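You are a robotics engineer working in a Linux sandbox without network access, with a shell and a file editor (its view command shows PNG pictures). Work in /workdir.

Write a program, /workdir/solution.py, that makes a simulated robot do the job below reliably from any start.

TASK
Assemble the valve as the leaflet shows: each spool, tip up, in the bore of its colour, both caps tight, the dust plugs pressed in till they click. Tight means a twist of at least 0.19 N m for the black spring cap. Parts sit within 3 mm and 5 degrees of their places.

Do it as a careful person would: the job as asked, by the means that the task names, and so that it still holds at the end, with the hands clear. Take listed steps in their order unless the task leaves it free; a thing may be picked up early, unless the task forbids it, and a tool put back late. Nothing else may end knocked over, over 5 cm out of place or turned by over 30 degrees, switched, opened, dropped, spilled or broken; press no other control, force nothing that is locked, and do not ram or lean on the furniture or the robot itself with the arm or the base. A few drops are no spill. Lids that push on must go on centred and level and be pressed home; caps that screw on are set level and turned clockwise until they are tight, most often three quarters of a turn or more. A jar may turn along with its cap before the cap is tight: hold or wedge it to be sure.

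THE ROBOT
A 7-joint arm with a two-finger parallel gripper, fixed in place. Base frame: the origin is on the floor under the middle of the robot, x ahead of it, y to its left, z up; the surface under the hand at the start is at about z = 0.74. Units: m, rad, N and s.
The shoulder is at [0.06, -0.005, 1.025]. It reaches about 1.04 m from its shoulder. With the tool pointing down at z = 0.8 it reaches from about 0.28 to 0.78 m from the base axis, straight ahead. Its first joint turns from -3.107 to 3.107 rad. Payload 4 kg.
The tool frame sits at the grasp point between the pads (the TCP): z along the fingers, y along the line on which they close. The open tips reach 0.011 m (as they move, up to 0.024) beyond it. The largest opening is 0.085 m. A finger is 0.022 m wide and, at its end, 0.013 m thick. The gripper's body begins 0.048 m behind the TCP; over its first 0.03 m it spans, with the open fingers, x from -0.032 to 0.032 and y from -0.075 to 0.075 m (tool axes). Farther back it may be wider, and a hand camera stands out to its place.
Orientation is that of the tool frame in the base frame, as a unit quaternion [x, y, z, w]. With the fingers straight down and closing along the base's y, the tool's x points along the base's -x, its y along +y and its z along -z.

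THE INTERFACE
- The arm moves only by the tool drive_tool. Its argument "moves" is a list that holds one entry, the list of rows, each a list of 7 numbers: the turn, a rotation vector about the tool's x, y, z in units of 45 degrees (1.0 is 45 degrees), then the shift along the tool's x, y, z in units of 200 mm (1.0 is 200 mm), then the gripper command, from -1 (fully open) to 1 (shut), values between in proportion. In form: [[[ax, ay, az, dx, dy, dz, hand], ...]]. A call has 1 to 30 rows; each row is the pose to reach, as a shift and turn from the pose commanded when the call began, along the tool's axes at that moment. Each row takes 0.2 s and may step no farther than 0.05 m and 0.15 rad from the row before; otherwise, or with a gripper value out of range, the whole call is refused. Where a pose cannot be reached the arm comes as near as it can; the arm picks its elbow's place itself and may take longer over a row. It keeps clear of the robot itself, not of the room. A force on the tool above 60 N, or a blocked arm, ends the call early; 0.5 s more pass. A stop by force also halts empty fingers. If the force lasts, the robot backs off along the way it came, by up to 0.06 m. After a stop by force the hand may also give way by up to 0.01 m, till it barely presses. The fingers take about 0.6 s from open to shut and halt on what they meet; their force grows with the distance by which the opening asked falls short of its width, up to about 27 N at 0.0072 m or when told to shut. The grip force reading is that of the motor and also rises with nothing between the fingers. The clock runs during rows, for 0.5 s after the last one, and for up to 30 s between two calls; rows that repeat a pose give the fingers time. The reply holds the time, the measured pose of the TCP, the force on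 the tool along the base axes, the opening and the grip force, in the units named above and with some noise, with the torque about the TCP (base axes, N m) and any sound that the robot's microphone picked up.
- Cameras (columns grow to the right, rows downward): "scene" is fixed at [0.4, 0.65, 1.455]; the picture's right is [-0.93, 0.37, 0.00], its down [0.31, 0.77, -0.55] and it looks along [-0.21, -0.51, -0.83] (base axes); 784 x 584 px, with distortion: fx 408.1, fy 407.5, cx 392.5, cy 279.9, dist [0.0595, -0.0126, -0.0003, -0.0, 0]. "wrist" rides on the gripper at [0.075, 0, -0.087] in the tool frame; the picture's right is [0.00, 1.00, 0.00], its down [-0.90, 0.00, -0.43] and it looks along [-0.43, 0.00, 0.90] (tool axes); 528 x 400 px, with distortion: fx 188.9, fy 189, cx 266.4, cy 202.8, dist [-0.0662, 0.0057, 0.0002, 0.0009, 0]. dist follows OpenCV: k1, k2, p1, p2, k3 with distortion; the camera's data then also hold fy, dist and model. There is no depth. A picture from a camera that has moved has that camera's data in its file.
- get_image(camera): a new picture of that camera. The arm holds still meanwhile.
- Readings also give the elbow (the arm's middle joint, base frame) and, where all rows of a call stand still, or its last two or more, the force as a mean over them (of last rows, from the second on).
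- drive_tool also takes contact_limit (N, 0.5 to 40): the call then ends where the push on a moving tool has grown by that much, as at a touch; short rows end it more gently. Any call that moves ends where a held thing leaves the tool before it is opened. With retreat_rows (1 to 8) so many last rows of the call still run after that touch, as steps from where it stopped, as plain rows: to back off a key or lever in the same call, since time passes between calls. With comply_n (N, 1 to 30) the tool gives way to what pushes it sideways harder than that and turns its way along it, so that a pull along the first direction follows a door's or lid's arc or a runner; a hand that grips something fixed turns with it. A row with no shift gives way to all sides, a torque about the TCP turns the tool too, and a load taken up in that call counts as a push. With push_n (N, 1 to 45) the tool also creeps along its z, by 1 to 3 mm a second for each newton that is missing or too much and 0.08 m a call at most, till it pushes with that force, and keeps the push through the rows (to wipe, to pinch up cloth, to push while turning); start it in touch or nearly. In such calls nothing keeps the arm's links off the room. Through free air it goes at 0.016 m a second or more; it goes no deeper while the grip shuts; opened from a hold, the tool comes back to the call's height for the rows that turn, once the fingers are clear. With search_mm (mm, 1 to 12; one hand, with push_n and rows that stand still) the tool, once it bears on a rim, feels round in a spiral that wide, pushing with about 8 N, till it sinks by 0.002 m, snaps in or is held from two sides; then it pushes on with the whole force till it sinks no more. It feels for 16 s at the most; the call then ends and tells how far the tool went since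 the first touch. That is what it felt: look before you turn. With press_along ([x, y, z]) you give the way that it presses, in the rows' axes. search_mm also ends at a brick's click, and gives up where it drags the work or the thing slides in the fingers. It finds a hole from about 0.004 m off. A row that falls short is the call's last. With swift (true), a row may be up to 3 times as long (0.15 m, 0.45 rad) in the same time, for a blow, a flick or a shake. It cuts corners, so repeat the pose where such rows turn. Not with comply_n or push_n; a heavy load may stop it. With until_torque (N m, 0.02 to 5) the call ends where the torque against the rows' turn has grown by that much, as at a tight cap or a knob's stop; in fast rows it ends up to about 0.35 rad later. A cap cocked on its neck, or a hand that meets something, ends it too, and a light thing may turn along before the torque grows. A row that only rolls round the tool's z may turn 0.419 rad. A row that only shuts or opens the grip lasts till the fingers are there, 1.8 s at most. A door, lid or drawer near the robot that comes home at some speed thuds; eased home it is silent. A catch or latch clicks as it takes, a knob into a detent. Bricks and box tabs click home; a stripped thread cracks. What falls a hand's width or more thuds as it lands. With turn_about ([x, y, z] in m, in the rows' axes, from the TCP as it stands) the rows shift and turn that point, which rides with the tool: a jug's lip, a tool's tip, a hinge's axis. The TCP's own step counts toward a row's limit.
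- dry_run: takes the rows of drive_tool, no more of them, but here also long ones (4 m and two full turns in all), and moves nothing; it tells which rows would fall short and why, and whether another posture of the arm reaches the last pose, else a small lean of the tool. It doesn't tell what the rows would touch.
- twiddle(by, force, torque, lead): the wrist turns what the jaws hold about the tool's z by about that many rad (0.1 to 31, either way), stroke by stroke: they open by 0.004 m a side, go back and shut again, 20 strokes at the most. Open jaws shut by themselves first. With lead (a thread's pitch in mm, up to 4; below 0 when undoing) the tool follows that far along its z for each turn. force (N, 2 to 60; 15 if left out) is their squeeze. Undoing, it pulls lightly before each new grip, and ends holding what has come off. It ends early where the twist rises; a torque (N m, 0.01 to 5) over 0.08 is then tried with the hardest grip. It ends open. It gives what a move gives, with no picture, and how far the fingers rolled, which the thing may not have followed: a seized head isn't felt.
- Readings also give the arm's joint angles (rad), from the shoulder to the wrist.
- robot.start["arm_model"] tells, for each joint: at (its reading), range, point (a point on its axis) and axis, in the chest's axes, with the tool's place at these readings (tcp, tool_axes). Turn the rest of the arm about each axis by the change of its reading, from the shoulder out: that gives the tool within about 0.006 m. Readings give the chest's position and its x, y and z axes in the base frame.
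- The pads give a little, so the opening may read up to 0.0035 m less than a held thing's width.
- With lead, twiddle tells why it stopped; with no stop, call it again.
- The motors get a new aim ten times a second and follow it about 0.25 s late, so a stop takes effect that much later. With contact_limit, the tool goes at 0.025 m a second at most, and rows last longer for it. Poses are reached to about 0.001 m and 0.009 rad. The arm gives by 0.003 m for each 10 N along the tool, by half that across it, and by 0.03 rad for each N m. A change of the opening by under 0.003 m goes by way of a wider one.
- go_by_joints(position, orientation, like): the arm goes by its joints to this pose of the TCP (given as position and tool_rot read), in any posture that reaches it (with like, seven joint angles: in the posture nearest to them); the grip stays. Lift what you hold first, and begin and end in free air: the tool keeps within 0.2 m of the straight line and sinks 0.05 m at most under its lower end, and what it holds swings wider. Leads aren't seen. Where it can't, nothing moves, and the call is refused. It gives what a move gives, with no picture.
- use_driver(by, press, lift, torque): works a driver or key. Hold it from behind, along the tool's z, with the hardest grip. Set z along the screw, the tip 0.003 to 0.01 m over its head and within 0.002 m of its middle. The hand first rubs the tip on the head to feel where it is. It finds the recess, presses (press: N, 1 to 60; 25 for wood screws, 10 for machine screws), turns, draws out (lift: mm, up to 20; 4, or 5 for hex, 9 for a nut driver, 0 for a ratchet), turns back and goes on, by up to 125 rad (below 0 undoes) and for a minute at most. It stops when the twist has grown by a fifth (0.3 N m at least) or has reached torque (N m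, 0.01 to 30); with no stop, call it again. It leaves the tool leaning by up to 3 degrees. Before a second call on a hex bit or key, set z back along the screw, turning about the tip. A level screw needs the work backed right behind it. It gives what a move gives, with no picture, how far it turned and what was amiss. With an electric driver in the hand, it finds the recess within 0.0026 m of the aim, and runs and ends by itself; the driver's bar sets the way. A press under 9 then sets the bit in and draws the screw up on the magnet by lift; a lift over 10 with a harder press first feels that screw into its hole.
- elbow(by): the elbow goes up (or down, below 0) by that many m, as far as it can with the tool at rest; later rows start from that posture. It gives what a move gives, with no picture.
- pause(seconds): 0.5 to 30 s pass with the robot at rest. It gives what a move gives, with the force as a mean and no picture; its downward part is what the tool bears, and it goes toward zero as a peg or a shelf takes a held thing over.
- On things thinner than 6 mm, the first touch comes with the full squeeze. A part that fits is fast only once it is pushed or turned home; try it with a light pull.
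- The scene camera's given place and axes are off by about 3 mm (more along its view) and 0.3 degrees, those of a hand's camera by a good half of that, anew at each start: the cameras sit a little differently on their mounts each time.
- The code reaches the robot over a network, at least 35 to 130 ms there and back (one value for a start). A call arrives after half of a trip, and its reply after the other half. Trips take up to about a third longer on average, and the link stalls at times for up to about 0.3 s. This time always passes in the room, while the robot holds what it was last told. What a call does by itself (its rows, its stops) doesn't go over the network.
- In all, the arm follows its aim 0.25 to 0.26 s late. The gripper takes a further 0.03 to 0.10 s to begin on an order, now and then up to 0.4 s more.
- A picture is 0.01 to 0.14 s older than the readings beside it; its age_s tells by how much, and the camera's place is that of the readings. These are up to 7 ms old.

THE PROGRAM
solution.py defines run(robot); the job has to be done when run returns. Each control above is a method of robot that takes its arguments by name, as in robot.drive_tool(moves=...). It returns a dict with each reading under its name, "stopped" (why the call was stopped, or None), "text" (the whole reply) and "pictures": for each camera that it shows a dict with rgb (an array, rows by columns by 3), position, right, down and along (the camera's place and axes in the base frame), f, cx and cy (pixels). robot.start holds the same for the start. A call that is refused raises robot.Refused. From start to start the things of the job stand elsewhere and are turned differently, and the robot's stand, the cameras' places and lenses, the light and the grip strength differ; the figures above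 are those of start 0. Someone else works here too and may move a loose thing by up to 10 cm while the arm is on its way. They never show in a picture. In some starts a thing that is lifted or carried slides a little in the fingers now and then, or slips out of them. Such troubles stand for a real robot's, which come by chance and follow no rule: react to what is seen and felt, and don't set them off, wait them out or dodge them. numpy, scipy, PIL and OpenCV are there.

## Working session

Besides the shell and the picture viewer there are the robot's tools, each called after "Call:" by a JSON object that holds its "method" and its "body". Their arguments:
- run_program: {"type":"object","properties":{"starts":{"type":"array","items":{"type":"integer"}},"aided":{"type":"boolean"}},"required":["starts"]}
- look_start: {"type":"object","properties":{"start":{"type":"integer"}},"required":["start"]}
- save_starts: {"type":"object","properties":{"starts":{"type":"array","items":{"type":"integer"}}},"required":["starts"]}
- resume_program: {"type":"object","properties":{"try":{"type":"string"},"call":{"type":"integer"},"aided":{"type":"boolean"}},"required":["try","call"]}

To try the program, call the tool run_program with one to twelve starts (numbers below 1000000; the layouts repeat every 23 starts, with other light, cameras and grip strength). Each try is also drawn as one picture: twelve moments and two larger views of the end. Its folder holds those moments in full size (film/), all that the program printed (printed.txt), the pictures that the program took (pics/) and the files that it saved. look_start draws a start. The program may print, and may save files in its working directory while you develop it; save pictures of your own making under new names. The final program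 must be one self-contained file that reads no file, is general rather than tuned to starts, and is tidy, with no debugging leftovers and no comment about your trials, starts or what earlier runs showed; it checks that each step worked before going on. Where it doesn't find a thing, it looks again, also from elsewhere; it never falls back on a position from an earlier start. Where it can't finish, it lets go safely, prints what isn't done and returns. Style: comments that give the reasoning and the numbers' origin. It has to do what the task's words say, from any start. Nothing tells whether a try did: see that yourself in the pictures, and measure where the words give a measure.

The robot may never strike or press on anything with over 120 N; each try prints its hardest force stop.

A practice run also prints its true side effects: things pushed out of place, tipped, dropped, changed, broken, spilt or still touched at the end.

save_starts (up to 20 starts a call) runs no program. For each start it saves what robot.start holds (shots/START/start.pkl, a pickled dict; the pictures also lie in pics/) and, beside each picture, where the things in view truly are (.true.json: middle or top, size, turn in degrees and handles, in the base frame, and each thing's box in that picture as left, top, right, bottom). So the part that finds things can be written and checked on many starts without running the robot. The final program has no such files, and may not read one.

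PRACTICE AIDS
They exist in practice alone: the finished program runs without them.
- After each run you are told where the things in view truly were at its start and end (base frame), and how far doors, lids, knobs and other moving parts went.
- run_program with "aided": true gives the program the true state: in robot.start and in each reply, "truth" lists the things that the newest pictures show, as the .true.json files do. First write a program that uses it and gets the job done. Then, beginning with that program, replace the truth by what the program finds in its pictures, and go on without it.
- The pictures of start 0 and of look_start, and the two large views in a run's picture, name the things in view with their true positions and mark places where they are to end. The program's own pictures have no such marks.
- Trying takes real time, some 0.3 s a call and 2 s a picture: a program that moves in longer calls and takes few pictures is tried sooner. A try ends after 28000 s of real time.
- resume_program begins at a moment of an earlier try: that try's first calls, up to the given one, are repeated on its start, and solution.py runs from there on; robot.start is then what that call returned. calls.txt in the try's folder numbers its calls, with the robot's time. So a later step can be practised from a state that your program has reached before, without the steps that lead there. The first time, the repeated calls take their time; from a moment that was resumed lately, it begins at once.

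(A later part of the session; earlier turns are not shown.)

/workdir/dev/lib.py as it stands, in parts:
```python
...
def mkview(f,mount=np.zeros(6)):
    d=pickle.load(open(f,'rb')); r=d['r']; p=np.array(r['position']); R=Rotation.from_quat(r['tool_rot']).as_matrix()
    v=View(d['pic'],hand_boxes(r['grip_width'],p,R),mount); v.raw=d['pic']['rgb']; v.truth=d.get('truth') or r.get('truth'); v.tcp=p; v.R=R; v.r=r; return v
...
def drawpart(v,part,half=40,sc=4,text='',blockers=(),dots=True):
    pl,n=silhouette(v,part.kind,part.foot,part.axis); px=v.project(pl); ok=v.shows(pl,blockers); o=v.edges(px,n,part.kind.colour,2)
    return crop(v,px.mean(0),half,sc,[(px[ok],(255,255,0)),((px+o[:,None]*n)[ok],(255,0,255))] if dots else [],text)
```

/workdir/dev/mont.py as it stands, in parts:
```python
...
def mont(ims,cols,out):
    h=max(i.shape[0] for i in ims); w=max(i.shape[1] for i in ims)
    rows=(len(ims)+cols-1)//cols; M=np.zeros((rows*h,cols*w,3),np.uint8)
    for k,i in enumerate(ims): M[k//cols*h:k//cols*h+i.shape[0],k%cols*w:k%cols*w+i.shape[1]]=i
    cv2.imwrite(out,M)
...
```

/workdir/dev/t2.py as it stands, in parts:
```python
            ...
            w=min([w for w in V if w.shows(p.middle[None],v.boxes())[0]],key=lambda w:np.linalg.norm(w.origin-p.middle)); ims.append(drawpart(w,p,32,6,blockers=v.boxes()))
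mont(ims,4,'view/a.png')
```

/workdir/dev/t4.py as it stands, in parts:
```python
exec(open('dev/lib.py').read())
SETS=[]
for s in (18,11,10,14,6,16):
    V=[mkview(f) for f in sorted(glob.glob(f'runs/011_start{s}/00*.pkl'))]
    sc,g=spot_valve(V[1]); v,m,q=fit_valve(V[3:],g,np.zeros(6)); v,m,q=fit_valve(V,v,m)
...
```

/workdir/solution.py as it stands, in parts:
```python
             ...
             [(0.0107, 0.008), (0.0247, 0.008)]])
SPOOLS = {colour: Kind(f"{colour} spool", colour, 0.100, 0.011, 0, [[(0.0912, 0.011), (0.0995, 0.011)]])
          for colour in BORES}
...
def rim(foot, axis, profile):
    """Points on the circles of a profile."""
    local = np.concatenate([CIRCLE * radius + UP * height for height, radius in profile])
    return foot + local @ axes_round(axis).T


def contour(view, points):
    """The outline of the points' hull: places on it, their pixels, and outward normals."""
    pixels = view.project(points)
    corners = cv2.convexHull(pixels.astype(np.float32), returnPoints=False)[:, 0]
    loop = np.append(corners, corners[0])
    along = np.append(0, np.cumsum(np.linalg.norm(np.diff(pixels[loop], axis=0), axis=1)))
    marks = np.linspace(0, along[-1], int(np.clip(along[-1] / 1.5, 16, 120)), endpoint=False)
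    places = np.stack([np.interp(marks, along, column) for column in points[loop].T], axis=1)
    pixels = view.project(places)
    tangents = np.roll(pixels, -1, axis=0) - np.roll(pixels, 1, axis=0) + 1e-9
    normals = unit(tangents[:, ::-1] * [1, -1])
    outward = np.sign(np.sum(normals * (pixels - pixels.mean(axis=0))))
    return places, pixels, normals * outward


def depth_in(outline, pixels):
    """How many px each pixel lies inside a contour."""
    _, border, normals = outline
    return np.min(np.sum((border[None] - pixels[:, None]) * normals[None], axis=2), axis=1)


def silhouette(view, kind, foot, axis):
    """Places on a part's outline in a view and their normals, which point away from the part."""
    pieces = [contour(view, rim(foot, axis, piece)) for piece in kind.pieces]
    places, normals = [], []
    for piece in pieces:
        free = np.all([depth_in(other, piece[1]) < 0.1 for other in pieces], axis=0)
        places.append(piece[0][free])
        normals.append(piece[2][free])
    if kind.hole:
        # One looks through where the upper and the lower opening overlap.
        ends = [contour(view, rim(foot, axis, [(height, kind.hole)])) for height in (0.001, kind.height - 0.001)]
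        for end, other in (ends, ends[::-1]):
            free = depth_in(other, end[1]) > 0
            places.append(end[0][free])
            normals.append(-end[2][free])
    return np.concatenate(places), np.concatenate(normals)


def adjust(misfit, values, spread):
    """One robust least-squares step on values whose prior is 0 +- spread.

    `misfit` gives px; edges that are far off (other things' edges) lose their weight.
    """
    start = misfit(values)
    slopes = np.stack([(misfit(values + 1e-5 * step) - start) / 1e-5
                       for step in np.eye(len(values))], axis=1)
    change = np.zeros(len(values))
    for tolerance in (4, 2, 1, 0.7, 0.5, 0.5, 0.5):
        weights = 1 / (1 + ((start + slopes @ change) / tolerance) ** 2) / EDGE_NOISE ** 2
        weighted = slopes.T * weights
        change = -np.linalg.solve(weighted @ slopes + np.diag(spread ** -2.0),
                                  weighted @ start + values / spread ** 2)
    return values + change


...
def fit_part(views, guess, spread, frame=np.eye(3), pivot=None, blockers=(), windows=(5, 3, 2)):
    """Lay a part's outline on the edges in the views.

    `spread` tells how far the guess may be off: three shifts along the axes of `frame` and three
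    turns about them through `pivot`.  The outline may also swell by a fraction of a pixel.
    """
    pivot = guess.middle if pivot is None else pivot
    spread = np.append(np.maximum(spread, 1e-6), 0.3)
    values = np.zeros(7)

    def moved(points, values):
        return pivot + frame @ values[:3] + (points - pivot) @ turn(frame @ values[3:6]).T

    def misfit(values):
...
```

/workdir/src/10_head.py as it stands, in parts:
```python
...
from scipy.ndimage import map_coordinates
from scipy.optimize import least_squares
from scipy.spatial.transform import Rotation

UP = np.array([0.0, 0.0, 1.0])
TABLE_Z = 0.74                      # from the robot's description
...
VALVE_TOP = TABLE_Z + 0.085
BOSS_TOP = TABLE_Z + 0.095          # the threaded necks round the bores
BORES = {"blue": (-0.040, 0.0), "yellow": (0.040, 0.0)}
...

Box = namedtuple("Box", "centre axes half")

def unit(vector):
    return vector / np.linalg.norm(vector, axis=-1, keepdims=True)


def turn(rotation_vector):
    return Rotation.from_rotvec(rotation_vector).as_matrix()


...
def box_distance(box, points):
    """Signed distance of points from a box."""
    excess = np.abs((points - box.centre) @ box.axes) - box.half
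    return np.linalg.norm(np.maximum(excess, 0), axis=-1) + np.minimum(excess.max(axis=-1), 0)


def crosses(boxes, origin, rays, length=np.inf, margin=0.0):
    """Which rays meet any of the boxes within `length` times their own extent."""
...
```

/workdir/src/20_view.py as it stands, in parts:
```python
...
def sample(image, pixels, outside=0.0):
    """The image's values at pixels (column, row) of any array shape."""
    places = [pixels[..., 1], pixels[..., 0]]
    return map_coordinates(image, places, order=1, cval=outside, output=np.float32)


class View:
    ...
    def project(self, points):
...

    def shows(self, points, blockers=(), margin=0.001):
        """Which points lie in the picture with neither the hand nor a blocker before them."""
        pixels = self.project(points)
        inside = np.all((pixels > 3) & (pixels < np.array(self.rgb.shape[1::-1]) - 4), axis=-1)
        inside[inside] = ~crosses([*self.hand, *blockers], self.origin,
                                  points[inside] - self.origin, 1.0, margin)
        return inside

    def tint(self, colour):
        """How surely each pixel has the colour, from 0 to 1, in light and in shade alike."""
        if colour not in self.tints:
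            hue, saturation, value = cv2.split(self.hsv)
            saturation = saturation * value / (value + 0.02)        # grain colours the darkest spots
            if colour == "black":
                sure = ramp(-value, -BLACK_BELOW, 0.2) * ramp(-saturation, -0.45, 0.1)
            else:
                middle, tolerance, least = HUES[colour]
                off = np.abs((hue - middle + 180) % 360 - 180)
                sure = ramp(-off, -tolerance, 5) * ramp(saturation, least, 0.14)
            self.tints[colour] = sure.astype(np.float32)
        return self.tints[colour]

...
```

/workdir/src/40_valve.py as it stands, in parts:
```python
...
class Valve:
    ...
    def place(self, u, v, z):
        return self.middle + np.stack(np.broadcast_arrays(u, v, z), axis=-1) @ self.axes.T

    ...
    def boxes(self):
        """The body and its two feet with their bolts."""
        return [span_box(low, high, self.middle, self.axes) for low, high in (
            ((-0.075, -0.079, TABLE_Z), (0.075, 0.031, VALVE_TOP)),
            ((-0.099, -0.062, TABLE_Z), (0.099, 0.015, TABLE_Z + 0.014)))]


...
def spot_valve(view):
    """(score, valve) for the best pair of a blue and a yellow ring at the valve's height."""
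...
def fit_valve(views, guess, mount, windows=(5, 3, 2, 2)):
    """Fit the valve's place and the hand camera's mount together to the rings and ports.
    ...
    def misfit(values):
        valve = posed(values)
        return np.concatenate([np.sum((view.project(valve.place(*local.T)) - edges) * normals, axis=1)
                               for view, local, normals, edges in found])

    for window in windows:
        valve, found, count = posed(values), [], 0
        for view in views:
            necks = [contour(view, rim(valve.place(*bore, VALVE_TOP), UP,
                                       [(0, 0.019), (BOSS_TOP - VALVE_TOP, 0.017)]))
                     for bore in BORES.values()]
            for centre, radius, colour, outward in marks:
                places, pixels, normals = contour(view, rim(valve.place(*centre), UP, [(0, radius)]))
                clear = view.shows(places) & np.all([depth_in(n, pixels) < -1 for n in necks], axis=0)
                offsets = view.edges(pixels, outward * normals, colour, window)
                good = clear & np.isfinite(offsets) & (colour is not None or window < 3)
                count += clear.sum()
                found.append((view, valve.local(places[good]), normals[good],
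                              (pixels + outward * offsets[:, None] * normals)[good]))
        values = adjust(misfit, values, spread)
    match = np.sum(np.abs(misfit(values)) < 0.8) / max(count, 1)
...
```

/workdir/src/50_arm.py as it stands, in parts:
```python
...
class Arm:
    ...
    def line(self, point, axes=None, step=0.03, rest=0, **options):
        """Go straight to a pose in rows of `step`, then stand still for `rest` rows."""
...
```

Call:
{"method": "run_program", "body": {"starts": [0,1,2,3,4,5,6,7,8,9,10,11], "aided": true}}

```text
start 0: the program ran to its end; ended at 34 s after 15 calls; force stops 0; side effects: none; picture: runs/012_start0/film.png
truly, at the start (base frame, m): blue-tipped spool middle [0.31, 0.611, 0.803], turned -18.0 degrees; orange wiper ring middle [0.182, 0.478, 0.744], turned 90.0 degrees; green spring middle [0.578, 0.305, 0.755], turned -4.0 degrees; yellow-tipped spool middle [0.243, 0.633, 0.803], turned -18.0 degrees; orange wiper ring middle [0.095, 0.559, 0.744], turned 76.0 degrees; green spring middle [0.302, 0.348, 0.755], turned -143.0 degrees; black spring cap middle [0.509, 0.437, 0.767], turned -142.0 degrees; black spring cap middle [0.369, 0.24, 0.767], turned 155.0 degrees; red dust plug middle [0.292, 0.446, 0.752], turned 43.0 degrees; red dust plug middle [0.557, 0.236, 0.752], turned -171.0 degrees; red dust plug middle [0.722, 0.17, 0.752], turned 96.0 degrees; dust plug rack middle [0.498, 0.145, 0.749], turned -45.0 degrees
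truly, at the end (base frame, m): blue-tipped spool middle [0.31, 0.611, 0.803], turned -18.0 degrees; orange wiper ring middle [0.182, 0.478, 0.744], turned 90.0 degrees; green spring middle [0.578, 0.305, 0.755], turned -4.0 degrees; yellow-tipped spool middle [0.243, 0.633, 0.803], turned -18.0 degrees; orange wiper ring middle [0.095, 0.559, 0.744], turned 76.0 degrees; green spring middle [0.302, 0.348, 0.755], turned -143.0 degrees; black spring cap middle [0.509, 0.437, 0.767], turned -142.0 degrees; black spring cap middle [0.369, 0.24, 0.767], turned 155.0 degrees; red dust plug middle [0.292, 0.446, 0.752], turned 43.0 degrees; red dust plug middle [0.557, 0.236, 0.752], turned -171.0 degrees; red dust plug middle [0.722, 0.17, 0.752], turned 96.0 degrees; dust plug rack middle [0.498, 0.145, 0.749], turned -45.0 degrees; graded spool pallet middle [0.277, 0.622, 0.757], turned -18.0 degrees; leaflet middle [0.595, 0.643, 0.873], turned -38.0 degrees

start 1: the program ran to its end; ended at 36 s after 16 calls; force stops 0; side effects: none; picture: runs/012_start1/film.png
truly, at the start (base frame, m): blue-tipped spool middle [0.198, 0.763, 0.803], turned -40.0 degrees; orange wiper ring middle [0.047, 0.581, 0.744], turned -124.0 degrees; green spring middle [-0.011, 0.657, 0.755], turned 158.0 degrees; yellow-tipped spool middle [0.144, 0.808, 0.803], turned -40.0 degrees; orange wiper ring middle [0.132, 0.634, 0.744], turned 54.0 degrees; green spring middle [0.312, 0.738, 0.755], turned -155.0 degrees; black spring cap middle [0.46, 0.433, 0.767], turned 59.0 degrees; black spring cap middle [0.562, 0.319, 0.767], turned -166.0 degrees; red dust plug middle [0.495, 0.207, 0.752], turned 78.0 degrees; red dust plug middle [0.248, 0.466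, 0.752], turned -100.0 degrees; red dust plug middle [0.323, 0.405, 0.752], turned 106.0 degrees; dust plug rack middle [0.392, 0.322, 0.749], turned -45.0 degrees
truly, at the end (base frame, m): blue-tipped spool middle [0.198, 0.763, 0.803], turned -40.0 degrees; orange wiper ring middle [0.047, 0.581, 0.744], turned -124.0 degrees; green spring middle [-0.011, 0.657, 0.755], turned 158.0 degrees; yellow-tipped spool middle [0.144, 0.808, 0.803], turned -40.0 degrees; green spring middle [0.312, 0.738, 0.755], turned -155.0 degrees; black spring cap middle [0.46, 0.433, 0.767], turned 59.0 degrees; black spring cap middle [0.562, 0.319, 0.767], turned -166.0 degrees; red dust plug middle [0.495, 0.207, 0.752], turned 78.0 degrees; red dust plug middle [0.248, 0.466, 0.752], turned -100.0 degrees; red dust plug middle [0.323, 0.405, 0.752], turned 106.0 degrees; graded spool pallet middle [0.171, 0.785, 0.757], turned -40.0 degrees; dust plug rack middle [0.392, 0.322, 0.749], turned -45.0 degrees; leaflet middle [0.592, 0.732, 0.873], turned -57.0 degrees

start 2: the program ran to its end; ended at 34 s after 15 calls; force stops 0; side effects: none; picture: runs/012_start2/film.png
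truly, at the start (base frame, m): blue-tipped spool middle [0.316, 0.679, 0.803], turned -25.0 degrees; orange wiper ring middle [0.173, 0.542, 0.744], turned -138.0 degrees; green spring middle [0.098, 0.657, 0.755], turned 64.0 degrees; yellow-tipped spool middle [0.253, 0.709, 0.803], turned -25.0 degrees; orange wiper ring middle [0.428, 0.585, 0.744], turned -86.0 degrees; green spring middle [0.285, 0.34, 0.755], turned -127.0 degrees; black spring cap middle [0.612, 0.257, 0.767], turned -61.0 degrees; black spring cap middle [0.539, 0.546, 0.767], turned 4.0 degrees; red dust plug middle [0.357, 0.392, 0.752], turned -139.0 degrees; red dust plug middle [0.54, 0.372, 0.752], turned 168.0 degrees; red dust plug middle [0.555, 0.444, 0.752], turned -71.0 degrees; dust plug rack middle [0.499, 0.216, 0.749], turned -45.0 degrees
truly, at the end (base frame, m): blue-tipped spool middle [0.316, 0.679, 0.803], turned -25.0 degrees; orange wiper ring middle [0.173, 0.542, 0.744], turned -138.0 degrees; green spring middle [0.098, 0.657, 0.755], turned 64.0 degrees; yellow-tipped spool middle [0.253, 0.709, 0.803], turned -25.0 degrees; orange wiper ring middle [0.428, 0.585, 0.744], turned -86.0 degrees; green spring middle [0.285, 0.34, 0.755], turned -127.0 degrees; black spring cap middle [0.612, 0.257, 0.767], turned -61.0 degrees; black spring cap middle [0.539, 0.546, 0.767], turned 4.0 degrees; red dust plug middle [0.357, 0.392, 0.752], turned -139.0 degrees; red dust plug middle [0.54, 0.372, 0.752], turned 168.0 degrees; red dust plug middle [0.555, 0.444, 0.752], turned -71.0 degrees; dust plug rack middle [0.499, 0.216, 0.749], turned -45.0 degrees; graded spool pallet middle [0.285, 0.694, 0.757], turned -25.0 degrees; leaflet middle [0.744, 0.582, 0.873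], turned -43.0 degrees

start 3: the program ran to its end; ended at 37 s after 16 calls; force stops 0; side effects: none; picture: runs/012_start3/film.png
truly, at the start (base frame, m): blue-tipped spool middle [0.77, 0.189, 0.803], turned -87.0 degrees; orange wiper ring middle [0.673, 0.23, 0.744], turned 103.0 degrees; green spring middle [0.455, 0.284, 0.755], turned -40.0 degrees; yellow-tipped spool middle [0.767, 0.259, 0.803], turned -87.0 degrees; orange wiper ring middle [0.497, -0.039, 0.744], turned 72.0 degrees; green spring middle [0.724, -0.061, 0.755], turned 46.0 degrees; black spring cap middle [0.661, -0.265, 0.767], turned -51.0 degrees; black spring cap middle [0.796, -0.288, 0.767], turned 73.0 degrees; red dust plug middle [0.528, 0.04, 0.752], turned -84.0 degrees; red dust plug middle [0.439, -0.33, 0.752], turned 171.0 degrees; red dust plug middle [0.736, -0.151, 0.752], turned -136.0 degrees; graded spool pallet middle [0.768, 0.224, 0.757], turned -87.0 degrees
truly, at the end (base frame, m): blue-tipped spool middle [0.77, 0.189, 0.803], turned -87.0 degrees; orange wiper ring middle [0.673, 0.23, 0.744], turned 103.0 degrees; green spring middle [0.455, 0.284, 0.755], turned -40.0 degrees; yellow-tipped spool middle [0.767, 0.259, 0.803], turned -87.0 degrees; orange wiper ring middle [0.497, -0.039, 0.744], turned 72.0 degrees; green spring middle [0.724, -0.061, 0.755], turned 46.0 degrees; black spring cap middle [0.661, -0.265, 0.767], turned -51.0 degrees; black spring cap middle [0.796, -0.288, 0.767], turned 73.0 degrees; red dust plug middle [0.528, 0.04, 0.752], turned -84.0 degrees; red dust plug middle [0.439, -0.33, 0.752], turned 171.0 degrees; red dust plug middle [0.736, -0.151, 0.752], turned -136.0 degrees; graded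 spool pallet middle [0.768, 0.224, 0.757], turned -87.0 degrees; dust plug rack middle [0.505, -0.2, 0.749], turned -90.0 degrees; leaflet middle [0.967, -0.081, 0.873], turned -93.0 degrees

start 4: the program ran to its end; ended at 34 s after 15 calls; force stops 0; side effects: none; picture: runs/012_start4/film.png
truly, at the start (base frame, m): blue-tipped spool middle [0.406, 0.54, 0.803], turned -69.0 degrees; orange wiper ring middle [0.38, 0.448, 0.744], turned -30.0 degrees; green spring middle [0.59, 0.403, 0.755], turned 3.0 degrees; yellow-tipped spool middle [0.381, 0.606, 0.803], turned -69.0 degrees; orange wiper ring middle [0.28, 0.329, 0.744], turned -79.0 degrees; green spring middle [0.218, 0.4, 0.755], turned -154.0 degrees; black spring cap middle [0.481, 0.072, 0.767], turned -137.0 degrees; black spring cap middle [0.614, -0.054, 0.767], turned -65.0 degrees; red dust plug middle [0.41, 0.233, 0.752], turned -115.0 degrees; red dust plug middle [0.717, 0.188, 0.752], turned -13.0 degrees; red dust plug middle [0.707, 0.066, 0.752], turned -78.0 degrees; graded spool pallet middle [0.394, 0.573, 0.757], turned -69.0 degrees
truly, at the end (base frame, m): blue-tipped spool middle [0.406, 0.54, 0.803], turned -69.0 degrees; orange wiper ring middle [0.38, 0.448, 0.744], turned -30.0 degrees; green spring middle [0.59, 0.403, 0.755], turned 3.0 degrees; yellow-tipped spool middle [0.381, 0.606, 0.803], turned -69.0 degrees; orange wiper ring middle [0.28, 0.329, 0.744], turned -79.0 degrees; green spring middle [0.218, 0.4, 0.755], turned -154.0 degrees; black spring cap middle [0.481, 0.072, 0.767], turned -137.0 degrees; black spring cap middle [0.614, -0.054, 0.767], turned -65.0 degrees; red dust plug middle [0.41, 0.233, 0.752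], turned -115.0 degrees; red dust plug middle [0.717, 0.188, 0.752], turned -13.0 degrees; dust plug rack middle [0.569, 0.074, 0.749], turned -45.0 degrees; leaflet middle [0.749, 0.447, 0.873], turned -43.0 degrees; graded spool pallet middle [0.394, 0.573, 0.757], turned -69.0 degrees

start 5: the program ran to its end; ended at 38 s after 16 calls; force stops 0; side effects: none; picture: runs/012_start5/film.png
truly, at the start (base frame, m): blue-tipped spool middle [0.663, 0.383, 0.803], turned -123.0 degrees; orange wiper ring middle [0.483, 0.247, 0.744], turned 16.0 degrees; green spring middle [0.56, -0.002, 0.755], turned -150.0 degrees; yellow-tipped spool middle [0.701, 0.441, 0.803], turned -123.0 degrees; orange wiper ring middle [0.398, 0.464, 0.744], turned 170.0 degrees; green spring middle [0.516, 0.38, 0.755], turned 94.0 degrees; black spring cap middle [0.658, -0.149, 0.767], turned -123.0 degrees; black spring cap middle [0.474, 0.161, 0.767], turned 7.0 degrees; red dust plug middle [0.537, -0.131, 0.752], turned 110.0 degrees; red dust plug middle [0.493, -0.165, 0.752], turned 72.0 degrees; red dust plug middle [0.447, -0.196, 0.752], turned -3.0 degrees
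truly, at the end (base frame, m): blue-tipped spool middle [0.663, 0.383, 0.803], turned -123.0 degrees; orange wiper ring middle [0.483, 0.247, 0.744], turned 16.0 degrees; green spring middle [0.56, -0.002, 0.755], turned -150.0 degrees; yellow-tipped spool middle [0.701, 0.441, 0.803], turned -123.0 degrees; orange wiper ring middle [0.398, 0.464, 0.744], turned 170.0 degrees; green spring middle [0.516, 0.38, 0.755], turned 94.0 degrees; black spring cap middle [0.474, 0.161, 0.767], turned 7.0 degrees; red dust plug middle [0.537, -0.131, 0.752], turned 110.0 degrees; red dust plug middle [0.493, -0.165, 0.752], turned 72.0 degrees; red dust plug middle [0.447, -0.196, 0.752], turned -3.0 degrees; leaflet middle [0.843, 0.083, 0.873], turned -97.0 degrees; graded spool pallet middle [0.682, 0.412, 0.757], turned -123.0 degrees; dust plug rack middle [0.455, -0.05, 0.749], turned -90.0 degrees

start 6: the program ran to its end; ended at 36 s after 16 calls; force stops 0; side effects: none; picture: runs/012_start6/film.png
truly, at the start (base frame, m): blue-tipped spool middle [0.513, 0.415, 0.803], turned -108.0 degrees; orange wiper ring middle [0.374, 0.513, 0.744], turned -66.0 degrees; green spring middle [0.297, 0.46, 0.755], turned 109.0 degrees; yellow-tipped spool middle [0.535, 0.482, 0.803], turned -108.0 degrees; orange wiper ring middle [0.334, 0.387, 0.744], turned -41.0 degrees; green spring middle [0.296, 0.196, 0.755], turned 90.0 degrees; black spring cap middle [0.383, 0.131, 0.767], turned -36.0 degrees; black spring cap middle [0.333, -0.175, 0.767], turned -120.0 degrees; red dust plug middle [0.477, -0.037, 0.752], turned 18.0 degrees; red dust plug middle [0.354, 0.242, 0.752], turned -18.0 degrees; red dust plug middle [0.57, 0.119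, 0.752], turned -60.0 degrees; dust plug rack middle [0.355, -0.05, 0.749], turned -90.0 degrees
truly, at the end (base frame, m): blue-tipped spool middle [0.513, 0.415, 0.803], turned -108.0 degrees; orange wiper ring middle [0.374, 0.513, 0.744], turned -66.0 degrees; green spring middle [0.297, 0.46, 0.755], turned 109.0 degrees; orange wiper ring middle [0.334, 0.387, 0.744], turned -41.0 degrees; green spring middle [0.296, 0.196, 0.755], turned 90.0 degrees; black spring cap middle [0.383, 0.131, 0.767], turned -36.0 degrees; black spring cap middle [0.333, -0.175, 0.767], turned -120.0 degrees; red dust plug middle [0.477, -0.037, 0.752], turned 18.0 degrees; red dust plug middle [0.354, 0.242, 0.752], turned -18.0 degrees; red dust plug middle [0.57, 0.119, 0.752], turned -60.0 degrees; dust plug rack middle [0.355, -0.05, 0.749], turned -90.0 degrees; graded spool pallet middle [0.524, 0.449, 0.757], turned -108.0 degrees; leaflet middle [0.776, 0.147, 0.873], turned -87.0 degrees

start 7: the program ran to its end; ended at 36 s after 15 calls; force stops 0; side effects: none; picture: runs/012_start7/film.png
truly, at the start (base frame, m): blue-tipped spool middle [0.169, 0.637, 0.803], turned -39.0 degrees; orange wiper ring middle [0.249, 0.826, 0.744], turned -38.0 degrees; green spring middle [0.294, 0.644, 0.755], turned 159.0 degrees; yellow-tipped spool middle [0.114, 0.68, 0.803], turned -39.0 degrees; orange wiper ring middle [0.078, 0.561, 0.744], turned 169.0 degrees; green spring middle [0.13, 0.423, 0.755], turned -33.0 degrees; black spring cap middle [0.42, 0.42, 0.767], turned 126.0 degrees; black spring cap middle [0.509, 0.179, 0.767], turned -20.0 degrees; red dust plug middle [0.311, 0.234, 0.752], turned -180.0 degrees; red dust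 plug middle [0.496, 0.27, 0.752], turned 28.0 degrees; red dust plug middle [0.22, 0.41, 0.752], turned -39.0 degrees; dust plug rack middle [0.357, 0.286, 0.749], turned -45.0 degrees
truly, at the end (base frame, m): blue-tipped spool middle [0.169, 0.637, 0.803], turned -39.0 degrees; orange wiper ring middle [0.249, 0.826, 0.744], turned -38.0 degrees; green spring middle [0.294, 0.644, 0.755], turned 159.0 degrees; yellow-tipped spool middle [0.114, 0.68, 0.803], turned -39.0 degrees; orange wiper ring middle [0.078, 0.561, 0.744], turned 169.0 degrees; green spring middle [0.13, 0.423, 0.755], turned -33.0 degrees; black spring cap middle [0.42, 0.42, 0.767], turned 126.0 degrees; black spring cap middle [0.509, 0.179, 0.767], turned -20.0 degrees; red dust plug middle [0.311, 0.234, 0.752], turned -180.0 degrees; red dust plug middle [0.496, 0.27, 0.752], turned 28.0 degrees; red dust plug middle [0.22, 0.41, 0.752], turned -39.0 degrees; graded spool pallet middle [0.141, 0.658, 0.757], turned -39.0 degrees; dust plug rack middle [0.357, 0.286, 0.749], turned -45.0 degrees; leaflet middle [0.591, 0.698, 0.873], turned -47.0 degrees

start 8: the program ran to its end; ended at 34 s after 15 calls; force stops 0; side effects: none; picture: runs/012_start8/film.png
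truly, at the start (base frame, m): blue-tipped spool middle [0.375, 0.633, 0.803], turned -68.0 degrees; orange wiper ring middle [0.273, 0.527, 0.744], turned 133.0 degrees; green spring middle [0.244, 0.328, 0.755], turned -32.0 degrees; yellow-tipped spool middle [0.349, 0.698, 0.803], turned -68.0 degrees; orange wiper ring middle [0.306, 0.364, 0.744], turned -141.0 degrees; green spring middle [0.137, 0.497, 0.755], turned -91.0 degrees; black spring cap middle [0.31, 0.251, 0.767], turned -64.0 degrees; black spring cap middle [0.703, 0.212, 0.767], turned -119.0 degrees; red dust plug middle [0.545, 0.341, 0.752], turned 115.0 degrees; red dust plug middle [0.688, 0.36, 0.752], turned -79.0 degrees; red dust plug middle [0.528, 0.21, 0.752], turned -95.0 degrees; dust plug rack middle [0.463, 0.18, 0.749], turned -45.0 degrees
truly, at the end (base frame, m): blue-tipped spool middle [0.375, 0.633, 0.803], turned -68.0 degrees; orange wiper ring middle [0.273, 0.527, 0.744], turned 133.0 degrees; green spring middle [0.244, 0.328, 0.755], turned -32.0 degrees; yellow-tipped spool middle [0.349, 0.698, 0.803], turned -68.0 degrees; orange wiper ring middle [0.306, 0.364, 0.744], turned -141.0 degrees; green spring middle [0.137, 0.497, 0.755], turned -91.0 degrees; black spring cap middle [0.31, 0.251, 0.767], turned -64.0 degrees; black spring cap middle [0.703, 0.212, 0.767], turned -119.0 degrees; red dust plug middle [0.545, 0.341, 0.752], turned 115.0 degrees; red dust plug middle [0.688, 0.36, 0.752], turned -79.0 degrees; red dust plug middle [0.528, 0.21, 0.752], turned -95.0 degrees; graded spool pallet middle [0.362, 0.666, 0.757], turned -68.0 degrees; dust plug rack middle [0.463, 0.18, 0.749], turned -45.0 degrees; leaflet middle [0.648, 0.649, 0.873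], turned -45.0 degrees

start 9: the program ran to its end; ended at 37 s after 16 calls; force stops 0; side effects: none; picture: runs/012_start9/film.png
truly, at the start (base frame, m): blue-tipped spool middle [0.687, 0.254, 0.803], turned -92.0 degrees; orange wiper ring middle [0.742, 0.489, 0.744], turned -21.0 degrees; green spring middle [0.665, 0.025, 0.755], turned 18.0 degrees; yellow-tipped spool middle [0.69, 0.324, 0.803], turned -92.0 degrees; orange wiper ring middle [0.505, 0.325, 0.744], turned 10.0 degrees; green spring middle [0.581, 0.315, 0.755], turned -37.0 degrees; black spring cap middle [0.557, -0.207, 0.767], turned -51.0 degrees; black spring cap middle [0.46, 0.115, 0.767], turned 84.0 degrees; red dust plug middle [0.522, -0.02, 0.752], turned -132.0 degrees; red dust plug middle [0.509, 0.2, 0.752], turned 34.0 degrees; red dust plug middle [0.715, -0.169, 0.752], turned -37.0 degrees; dust plug rack middle [0.455, -0.1, 0.749], turned -90.0 degrees
truly, at the end (base frame, m): blue-tipped spool middle [0.687, 0.254, 0.803], turned -92.0 degrees; green spring middle [0.665, 0.025, 0.755], turned 18.0 degrees; yellow-tipped spool middle [0.69, 0.324, 0.803], turned -92.0 degrees; orange wiper ring middle [0.505, 0.325, 0.744], turned 10.0 degrees; green spring middle [0.581, 0.315, 0.755], turned -37.0 degrees; black spring cap middle [0.557, -0.207, 0.767], turned -51.0 degrees; black spring cap middle [0.46, 0.115, 0.767], turned 84.0 degrees; red dust plug middle [0.522, -0.02, 0.752], turned -132.0 degrees; red dust plug middle [0.509, 0.2, 0.752], turned 34.0 degrees; red dust plug middle [0.715, -0.169, 0.752], turned -37.0 degrees; graded spool pallet middle [0.688, 0.289, 0.757], turned -92.0 degrees; dust plug rack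 middle [0.455, -0.1, 0.749], turned -90.0 degrees; leaflet middle [0.877, 0.137, 0.873], turned -86.0 degrees

start 10: the program ran to its end; ended at 39 s after 16 calls; force stops 0; side effects: none; picture: runs/012_start10/film.png
truly, at the start (base frame, m): blue-tipped spool middle [0.441, 0.422, 0.803], turned -56.0 degrees; orange wiper ring middle [0.359, 0.367, 0.744], turned 173.0 degrees; green spring middle [0.492, 0.097, 0.755], turned 70.0 degrees; yellow-tipped spool middle [0.402, 0.48, 0.803], turned -56.0 degrees; orange wiper ring middle [0.298, 0.344, 0.744], turned 166.0 degrees; black spring cap middle [0.451, 0.182, 0.767], turned -158.0 degrees; black spring cap middle [0.668, 0.017, 0.767], turned 32.0 degrees; red dust plug middle [0.665, -0.156, 0.752], turned -146.0 degrees; red dust plug middle [0.487, 0.006, 0.752], turned -86.0 degrees; red dust plug middle [0.685, 0.217, 0.752], turned 141.0 degrees; dust plug rack middle [0.569, 0.004, 0.749], turned -45.0 degrees
truly, at the end (base frame, m): blue-tipped spool middle [0.441, 0.422, 0.803], turned -56.0 degrees; orange wiper ring middle [0.359, 0.367, 0.744], turned 173.0 degrees; green spring middle [0.492, 0.097, 0.755], turned 70.0 degrees; yellow-tipped spool middle [0.402, 0.48, 0.803], turned -56.0 degrees; orange wiper ring middle [0.298, 0.344, 0.744], turned 166.0 degrees; green spring middle [0.606, 0.281, 0.755], turned -25.0 degrees; black spring cap middle [0.451, 0.182, 0.767], turned -158.0 degrees; black spring cap middle [0.668, 0.017, 0.767], turned 32.0 degrees; red dust plug middle [0.665, -0.156, 0.752], turned -146.0 degrees; red dust plug middle [0.487, 0.006, 0.752], turned -86.0 degrees; red dust plug middle [0.685, 0.217, 0.752], turned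 141.0 degrees; graded spool pallet middle [0.421, 0.451, 0.757], turned -56.0 degrees; leaflet middle [0.644, 0.493, 0.873], turned -38.0 degrees; dust plug rack middle [0.569, 0.004, 0.749], turned -45.0 degrees

start 11: the program ran to its end; ended at 36 s after 16 calls; force stops 0; side effects: none; picture: runs/012_start11/film.png
truly, at the start (base frame, m): blue-tipped spool middle [0.664, -0.002, 0.803], turned -98.0 degrees; orange wiper ring middle [0.537, -0.144, 0.744], turned 153.0 degrees; green spring middle [0.479, -0.073, 0.755], turned -48.0 degrees; yellow-tipped spool middle [0.673, 0.067, 0.803], turned -98.0 degrees; orange wiper ring middle [0.433, -0.217, 0.744], turned 50.0 degrees; green spring middle [0.523, -0.276, 0.755], turned -167.0 degrees; black spring cap middle [0.766, -0.086, 0.767], turned 53.0 degrees; black spring cap middle [0.803, -0.207, 0.767], turned 78.0 degrees; red dust plug middle [0.727, -0.459, 0.752], turned -172.0 degrees; red dust plug middle [0.637, -0.334, 0.752], turned -167.0 degrees; red dust plug middle [0.484, -0.444, 0.75], turned -26.0 degrees; graded spool pallet middle [0.669, 0.032, 0.757], turned -98.0 degrees
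truly, at the end (base frame, m): blue-tipped spool middle [0.664, -0.002, 0.803], turned -98.0 degrees; orange wiper ring middle [0.537, -0.144, 0.744], turned 153.0 degrees; green spring middle [0.479, -0.073, 0.755], turned -48.0 degrees; yellow-tipped spool middle [0.673, 0.067, 0.803], turned -98.0 degrees; orange wiper ring middle [0.433, -0.217, 0.744], turned 50.0 degrees; green spring middle [0.523, -0.276, 0.755], turned -167.0 degrees; black spring cap middle [0.766, -0.086, 0.767], turned 53.0 degrees; black spring cap middle [0.803, -0.207, 0.767], turned 78.0 degrees; red dust plug middle [0.727, -0.459, 0.752], turned -172.0 degrees; red dust plug middle [0.637, -0.334, 0.752], turned -167.0 degrees; red dust plug middle [0.484, -0.444, 0.75], turned -26.0 degrees; graded spool pallet middle [0.669, 0.032, 0.757], turned -98.0 degrees; dust plug rack middle [0.534, -0.397, 0.749], turned -76.0 degrees; leaflet middle [0.965, -0.233, 0.873], turned -88.0 degrees
```

```bash
cd /workdir
cat > src/30_fit.py <<'E'
# ---------------------------------------------------------------------------- outlines

CIRCLE = np.array([[np.cos(a), np.sin(a), 0] for a in np.linspace(0, 2 * np.pi, 48, endpoint=False)])
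EDGE_NOISE = 0.6                    # px; three times an edge's scatter, as neighbours err alike


def turned(*profile):
    """Points on the circles of a profile, given as (height, radius) in mm."""
    return np.concatenate([CIRCLE * radius + UP * height for height, radius in profile]) / 1000


class Kind:
    """A sort of thing: its colour, its size in mm, and convex pieces that make up its outline."""

    def __init__(self, name, colour, size, pieces=None, hole=()):
        self.name, self.colour, self.hole = name, colour, hole
        self.half = np.array(size) / 2000
        self.radius, self.height = self.half[0], 2 * self.half[2]
        self.round = pieces is not None
        corners = np.array(np.meshgrid(np.linspace(-1, 1, 9), [-1, 1], [0, 2])).reshape(3, -1).T
        self.pieces = pieces or [corners * self.half]


# Profiles are measured from close pictures, from the foot up.  A spool counts as its coloured tip.
SPOOLS = {colour: Kind(f"{colour} spool", colour, (22, 22, 100), [turned((91.2, 11), (99.5, 11))])
          for colour in BORES}
RING = Kind("wiper ring", "orange", (31, 31, 9),
            [turned((0.3, 14.8), (1, 15.6), (8, 15.6), (8.7, 14.8))],
            hole=(turned((1, 11.2)), turned((8, 11.2))))
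SPRING = Kind("spring", "green", (29, 29, 30),
              [turned((0.8, 13.3), (1.8, 14.3), (28.2, 14.3), (29.2, 13.3))])
CAP = Kind("spring cap", "black", (44, 44, 55), [turned((0, 21.7), (52.5, 21.7), (55, 19.2))])
PLUG = Kind("dust plug", "red", (21, 21, 25),
            [turned((0.7, 6), (8.5, 6)), turned((8.5, 10.5), (10.7, 10.5)), turned((10.7, 8), (24.7, 8))])
PALLET = Kind("pallet", "black", (150, 70, 35))
RACK = Kind("rack", "black", (150, 50, 18))


class Part:
    """A thing at a place: the middle of its foot, and axes whose z runs from foot to top."""

    def __init__(self, kind, foot, axes=np.eye(3)):
        self.kind, self.foot, self.axes = kind, np.array(foot, float), axes
        self.axis = axes[:, 2]
        self.middle = self.at(kind.height / 2)
        self.match = 0.0            # share of the outline in sight that lay on edges of its colour
        self.seen = 0.0             # how much outline was in sight, in whole outlines

    def at(self, height):
        return self.foot + height * self.axis

    def upright(self):
        return self.axis[2] > 0.9

    def box(self):
        return Box(self.middle, self.axes, self.kind.half, self.kind.round)

    def carried(self, origin, axes):
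        """The part, known in the frame (origin, axes), in the frame in which these are given."""
        return Part(self.kind, origin + axes @ self.foot, axes @ self.axes)

    def relative_to(self, origin, axes):
        return self.carried(-axes.T @ origin, axes.T)


def contour(view, points):
    """The outline of the points' hull: places on it, their pixels, and outward normals."""
    pixels = view.project(points)
    corners = cv2.convexHull(pixels.astype(np.float32), returnPoints=False)[:, 0]
    loop = np.append(corners, corners[0])
    along = np.append(0, np.cumsum(np.linalg.norm(np.diff(pixels[loop], axis=0), axis=1)))
    marks = np.linspace(0, along[-1], int(np.clip(along[-1] / 1.5, 16, 120)), endpoint=False)
    places = np.stack([np.interp(marks, along, column) for column in points[loop].T], axis=1)
    pixels = view.project(places)
    tangents = np.roll(pixels, -1, axis=0) - np.roll(pixels, 1, axis=0) + 1e-9
    normals = unit(tangents[:, ::-1] * [1, -1])
    outward = np.sign(np.sum(normals * (pixels - pixels.mean(axis=0))))
    return places, pixels, normals * outward


def depth_in(outline, pixels):
    """How many px each pixel lies inside a contour."""
    _, border, normals = outline
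    return np.min(np.sum(border * normals, axis=1) - pixels @ normals.T, axis=1)


def silhouette(view, part):
    """Places on a part's outline in a view and their normals, which point away from the part."""
    pieces, openings = ([contour(view, part.foot + points @ part.axes.T) for points in shapes]
                        for shapes in (part.kind.pieces, part.kind.hole))
    places, normals = [], []
    for piece in pieces:
        free = np.all([depth_in(other, piece[1]) < 0.1 for other in pieces], axis=0)
        places.append(piece[0][free])
        normals.append(piece[2][free])
    # One looks through a hole where its upper and its lower opening overlap.
    for opening, other in zip(openings, openings[::-1]):
        free = depth_in(other, opening[1]) > 0
        places.append(opening[0][free])
        normals.append(-opening[2][free])
    return np.concatenate(places), np.concatenate(normals)


def adjust(misfit, values, spread):
    """One robust least-squares step on values whose prior is 0 +- spread.

    `misfit` gives px; edges that are far off (other things' edges) lose their weight.
    """
    start = misfit(values)
    slopes = np.stack([(misfit(values + 1e-5 * step) - start) / 1e-5
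                       for step in np.eye(len(values))], axis=1)
    change = np.zeros(len(values))
    for tolerance in (4, 2, 1, 0.7, 0.5, 0.5, 0.5):
        weights = 1 / (1 + ((start + slopes @ change) / tolerance) ** 2) / EDGE_NOISE ** 2
        weighted = slopes.T * weights
        change = -np.linalg.solve(weighted @ slopes + np.diag(spread ** -2.0),
                                  weighted @ start + values / spread ** 2)
    return values + change


def fit_part(views, guess, spread, blockers=(), frame=np.eye(3), pivot=None, windows=(5, 3, 2)):
    """Lay a part's outline on the edges in the views.

    `spread` tells how far the guess may be off: three shifts along the axes of `frame` and three
    turns about them through `pivot`.  The outline may also swell by a fraction of a pixel.
    """
    pivot = guess.middle if pivot is None else pivot
    spread = np.append(np.maximum(spread, 1e-6), 0.3)
    values = np.zeros(7)

    def posed(values):
        spin = turn(frame @ values[3:6])
        return guess.carried(pivot - spin @ pivot + frame @ values[:3], spin)

    def misfit(values):
        part = posed(values)
        return values[6] + np.concatenate([
            np.sum((view.project(part.foot + local @ part.axes.T) - edges) * normals, axis=1)
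            for view, local, normals, edges in found])

    views = [view for view in views if view.frames(guess.at(0.9 * guess.kind.height), -20)]
    for window in windows:
        part, found, seen, count = posed(values), [], 0.0, 0
        for view in views:
            places, normals = silhouette(view, part)
            clear = view.shows(places, blockers)
            seen, count = seen + clear.mean(), count + clear.sum()
            pixels = view.project(places)
            edges = pixels + view.edges(pixels, normals, part.kind.colour, window)[:, None] * normals
            good = clear & np.isfinite(edges[:, 0])
            found.append((view, (places[good] - part.foot) @ part.axes, normals[good], edges[good]))
        if sum(len(entry[1]) for entry in found) < 6:
            part.seen = seen
            return part
        values = adjust(misfit, values, spread)
    part = posed(values)
    part.match, part.seen = np.sum(np.abs(misfit(values)) < 0.8) / count, seen
    return part


E
python3 - <<'E'
s=open('/workdir/src/10_head.py').read()
s=s.replace('Box = namedtuple("Box", "centre axes half")','Box = namedtuple("Box", "centre axes half round", defaults=[False])     # round: a cylinder along z')
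s=s.replace("""    excess = np.abs((points - box.centre) @ box.axes) - box.half
""","""    local = (points - box.centre) @ box.axes
    excess = np.abs(local) - box.half
    if box.round:
        excess[..., 1] = np.hypot(local[..., 0], local[..., 1]) - box.half[0]
        excess = excess[..., 1:]
""")
s=s.replace("from scipy.optimize import least_squares\n","")
open('/workdir/src/10_head.py','w').write(s)
s=open('/workdir/src/20_view.py').read()
a=s.index('    def shows'); b=s.index('    def tint')
s=s[:a]+'''    def frames(self, points, border=3):
        """Which points fall into the picture, `border` px from its edges."""
        pixels = self.project(points)
        return np.all((pixels > border) & (pixels < np.array(self.rgb.shape[1::-1]) - 1 - border), axis=-1)

    def shows(self, points, blockers=(), backdrops=()):
        """Which points are in sight, with no blocker before them and no backdrop in their line."""
        clear = self.frames(points)
        rays = points[clear] - self.origin
        clear[clear] = ~(crosses([*self.hand, *blockers], self.origin, rays, 1.0, 0.001)
                         | crosses(backdrops, self.origin, rays, np.inf, 0.002))
        return clear

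'''+s[b:]
open('/workdir/src/20_view.py','w').write(s)
s=open('/workdir/src/40_valve.py').read()
s=s.replace("""            necks = [contour(view, rim(valve.place(*bore, VALVE_TOP), UP,
                                       [(0, 0.019), (BOSS_TOP - VALVE_TOP, 0.017)]))
                     for bore in BORES.values()]""","""            necks = [contour(view, valve.place(*bore, VALVE_TOP) + turned((0, 19), (10, 17)))
                     for bore in BORES.values()]""")
s=s.replace("contour(view, rim(valve.place(*centre), UP, [(0, radius)]))","contour(view, valve.place(*centre) + radius * CIRCLE)")
open('/workdir/src/40_valve.py','w').write(s)
s=open('/workdir/dev/lib.py').read()
s=s.replace("silhouette(v,part.kind,part.foot,part.axis)","silhouette(v,part)")
open('/workdir/dev/lib.py','w').write(s)
E
cat > dev/t5.py <<'E'
exec(open('dev/lib.py').read())
ims=[];out={}
for d in sorted(glob.glob('runs/012_start*'))+[f'runs/011_start{s}' for s in (14,16,18)]:
    s=int(d.split('start')[1])
    V=[mkview(f) for f in sorted(glob.glob(d+'/00*.pkl'))]
    sc,g=spot_valve(V[1]); v,m,q=fit_valve(V[3:],g,np.zeros(6)); v,m,q=fit_valve(V,v,m)
    T=list({(t['name'],tuple(t['centre'])):t for w in V for t in w.truth}.values()); out[s]=(d,v.middle,v.yaw,m,T)
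    lf=[t for t in T if t['name']=='leaflet'][0]
    print(s,'%.2f'%np.degrees(v.yaw),m*1e3,'%.2f'%q,'leaflet',v.local(np.array(lf['centre']))[:2],round(lf['yaw']-np.degrees(v.yaw)),lf['size'])
    if s in (0,1,2,3,5,14):
        u,w=np.meshgrid(np.arange(-.6,.6,.002),np.arange(.4,-.36,-.002)); P=v.place(u,w,TABLE_Z); tot=0;cnt=0
        for x in V:
            c=x.shows(P,v.boxes()); px=x.project(P); tot=tot+np.stack([sample(x.rgb[...,k],px) for k in (2,1,0)],-1)*c[...,None]; cnt=cnt+c
        im=tot/np.maximum(cnt,1)[...,None]; bl=(im[...,0]-im[...,2])/(im.mean(2)+.05)
        ims+=[np.clip(im*200,0,255).astype(np.uint8),np.repeat(np.clip(128+bl*600,0,255).astype(np.uint8)[...,None],3,2)][:2 if s in(0,1,14) else 1]
pickle.dump(out,open('dev/cal012.pkl','wb')); mont(ims,3,'view/a.png')
E
python3 dev/t5.py
```

```text
0 -44.99 [ 0.57  0.84 -0.3   0.84  1.25  0.2 ] 0.96 leaflet [-0.06  0.28] 7 [0.42, 0.193, 0.265]
1 -44.98 [ 0.82 -0.83  0.46  1.24  0.97 -0.45] 0.95 leaflet [0.07 0.29] -12 [0.42, 0.193, 0.265]
10 -44.97 [-0.04 -1.59 -1.53 -0.64 -1.95 -3.48] 0.95 leaflet [-0.07  0.26] 7 [0.42, 0.193, 0.265]
11 -90.01 [-1.51 -0.67 -1.77  1.27  0.89  0.05] 0.95 leaflet [0.05 0.32] 2 [0.42, 0.193, 0.265]
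2 -45.02 [-1.03  1.75 -0.19  0.87  0.09  0.27] 0.96 leaflet [0.13 0.29] 2 [0.42, 0.193, 0.265]
3 -89.98 [ 1.62 -1.8  -1.21  1.25 -0.46 -0.5 ] 0.94 leaflet [0.1  0.32] -3 [0.42, 0.193, 0.265]
4 -44.99 [ 0.45 -0.06  2.49  0.99 -0.42  0.3 ] 0.97 leaflet [0.08 0.25] 2 [0.42, 0.193, 0.265]
5 -89.97 [-0.75 -0.98 -2.33  0.26 -2.04 -2.37] 0.95 leaflet [0.09 0.24] -7 [0.42, 0.193, 0.265]
6 -89.98 [ 2.01  0.05  0.12  0.14  0.66 -2.72] 0.95 leaflet [0.02 0.28] 3 [0.42, 0.193, 0.265]
7 -45.01 [ 0.4   0.37 -0.07  1.9   1.1   1.36] 0.96 leaflet [0.09 0.31] -2 [0.42, 0.193, 0.265]
8 -44.98 [-0.2  -1.37 -1.86 -0.09 -3.39 -2.93] 0.96 leaflet [0.02 0.32] 0 [0.42, 0.193, 0.265]
9 -90.02 [-0.02  0.44 -0.19 -0.58  1.57 -2.  ] 0.96 leaflet [-0.02  0.28] 4 [0.42, 0.193, 0.265]
14 -44.97 [ 1.63 -0.65 -1.35  1.59  0.56  0.56] 0.96 leaflet [0.02 0.2 ] 0 [0.42, 0.193, 0.265]
16 -45.01 [ 0.38 -0.42  1.49 -1.38  0.68 -1.06] 0.97 leaflet [0.12 0.3 ] -9 [0.42, 0.193, 0.265]
18 -89.98 [ 0.9  -0.76 -1.53 -5.18  0.78  1.6 ] 0.95 leaflet [-0.05  0.27] -7 [0.42, 0.193, 0.265]
```

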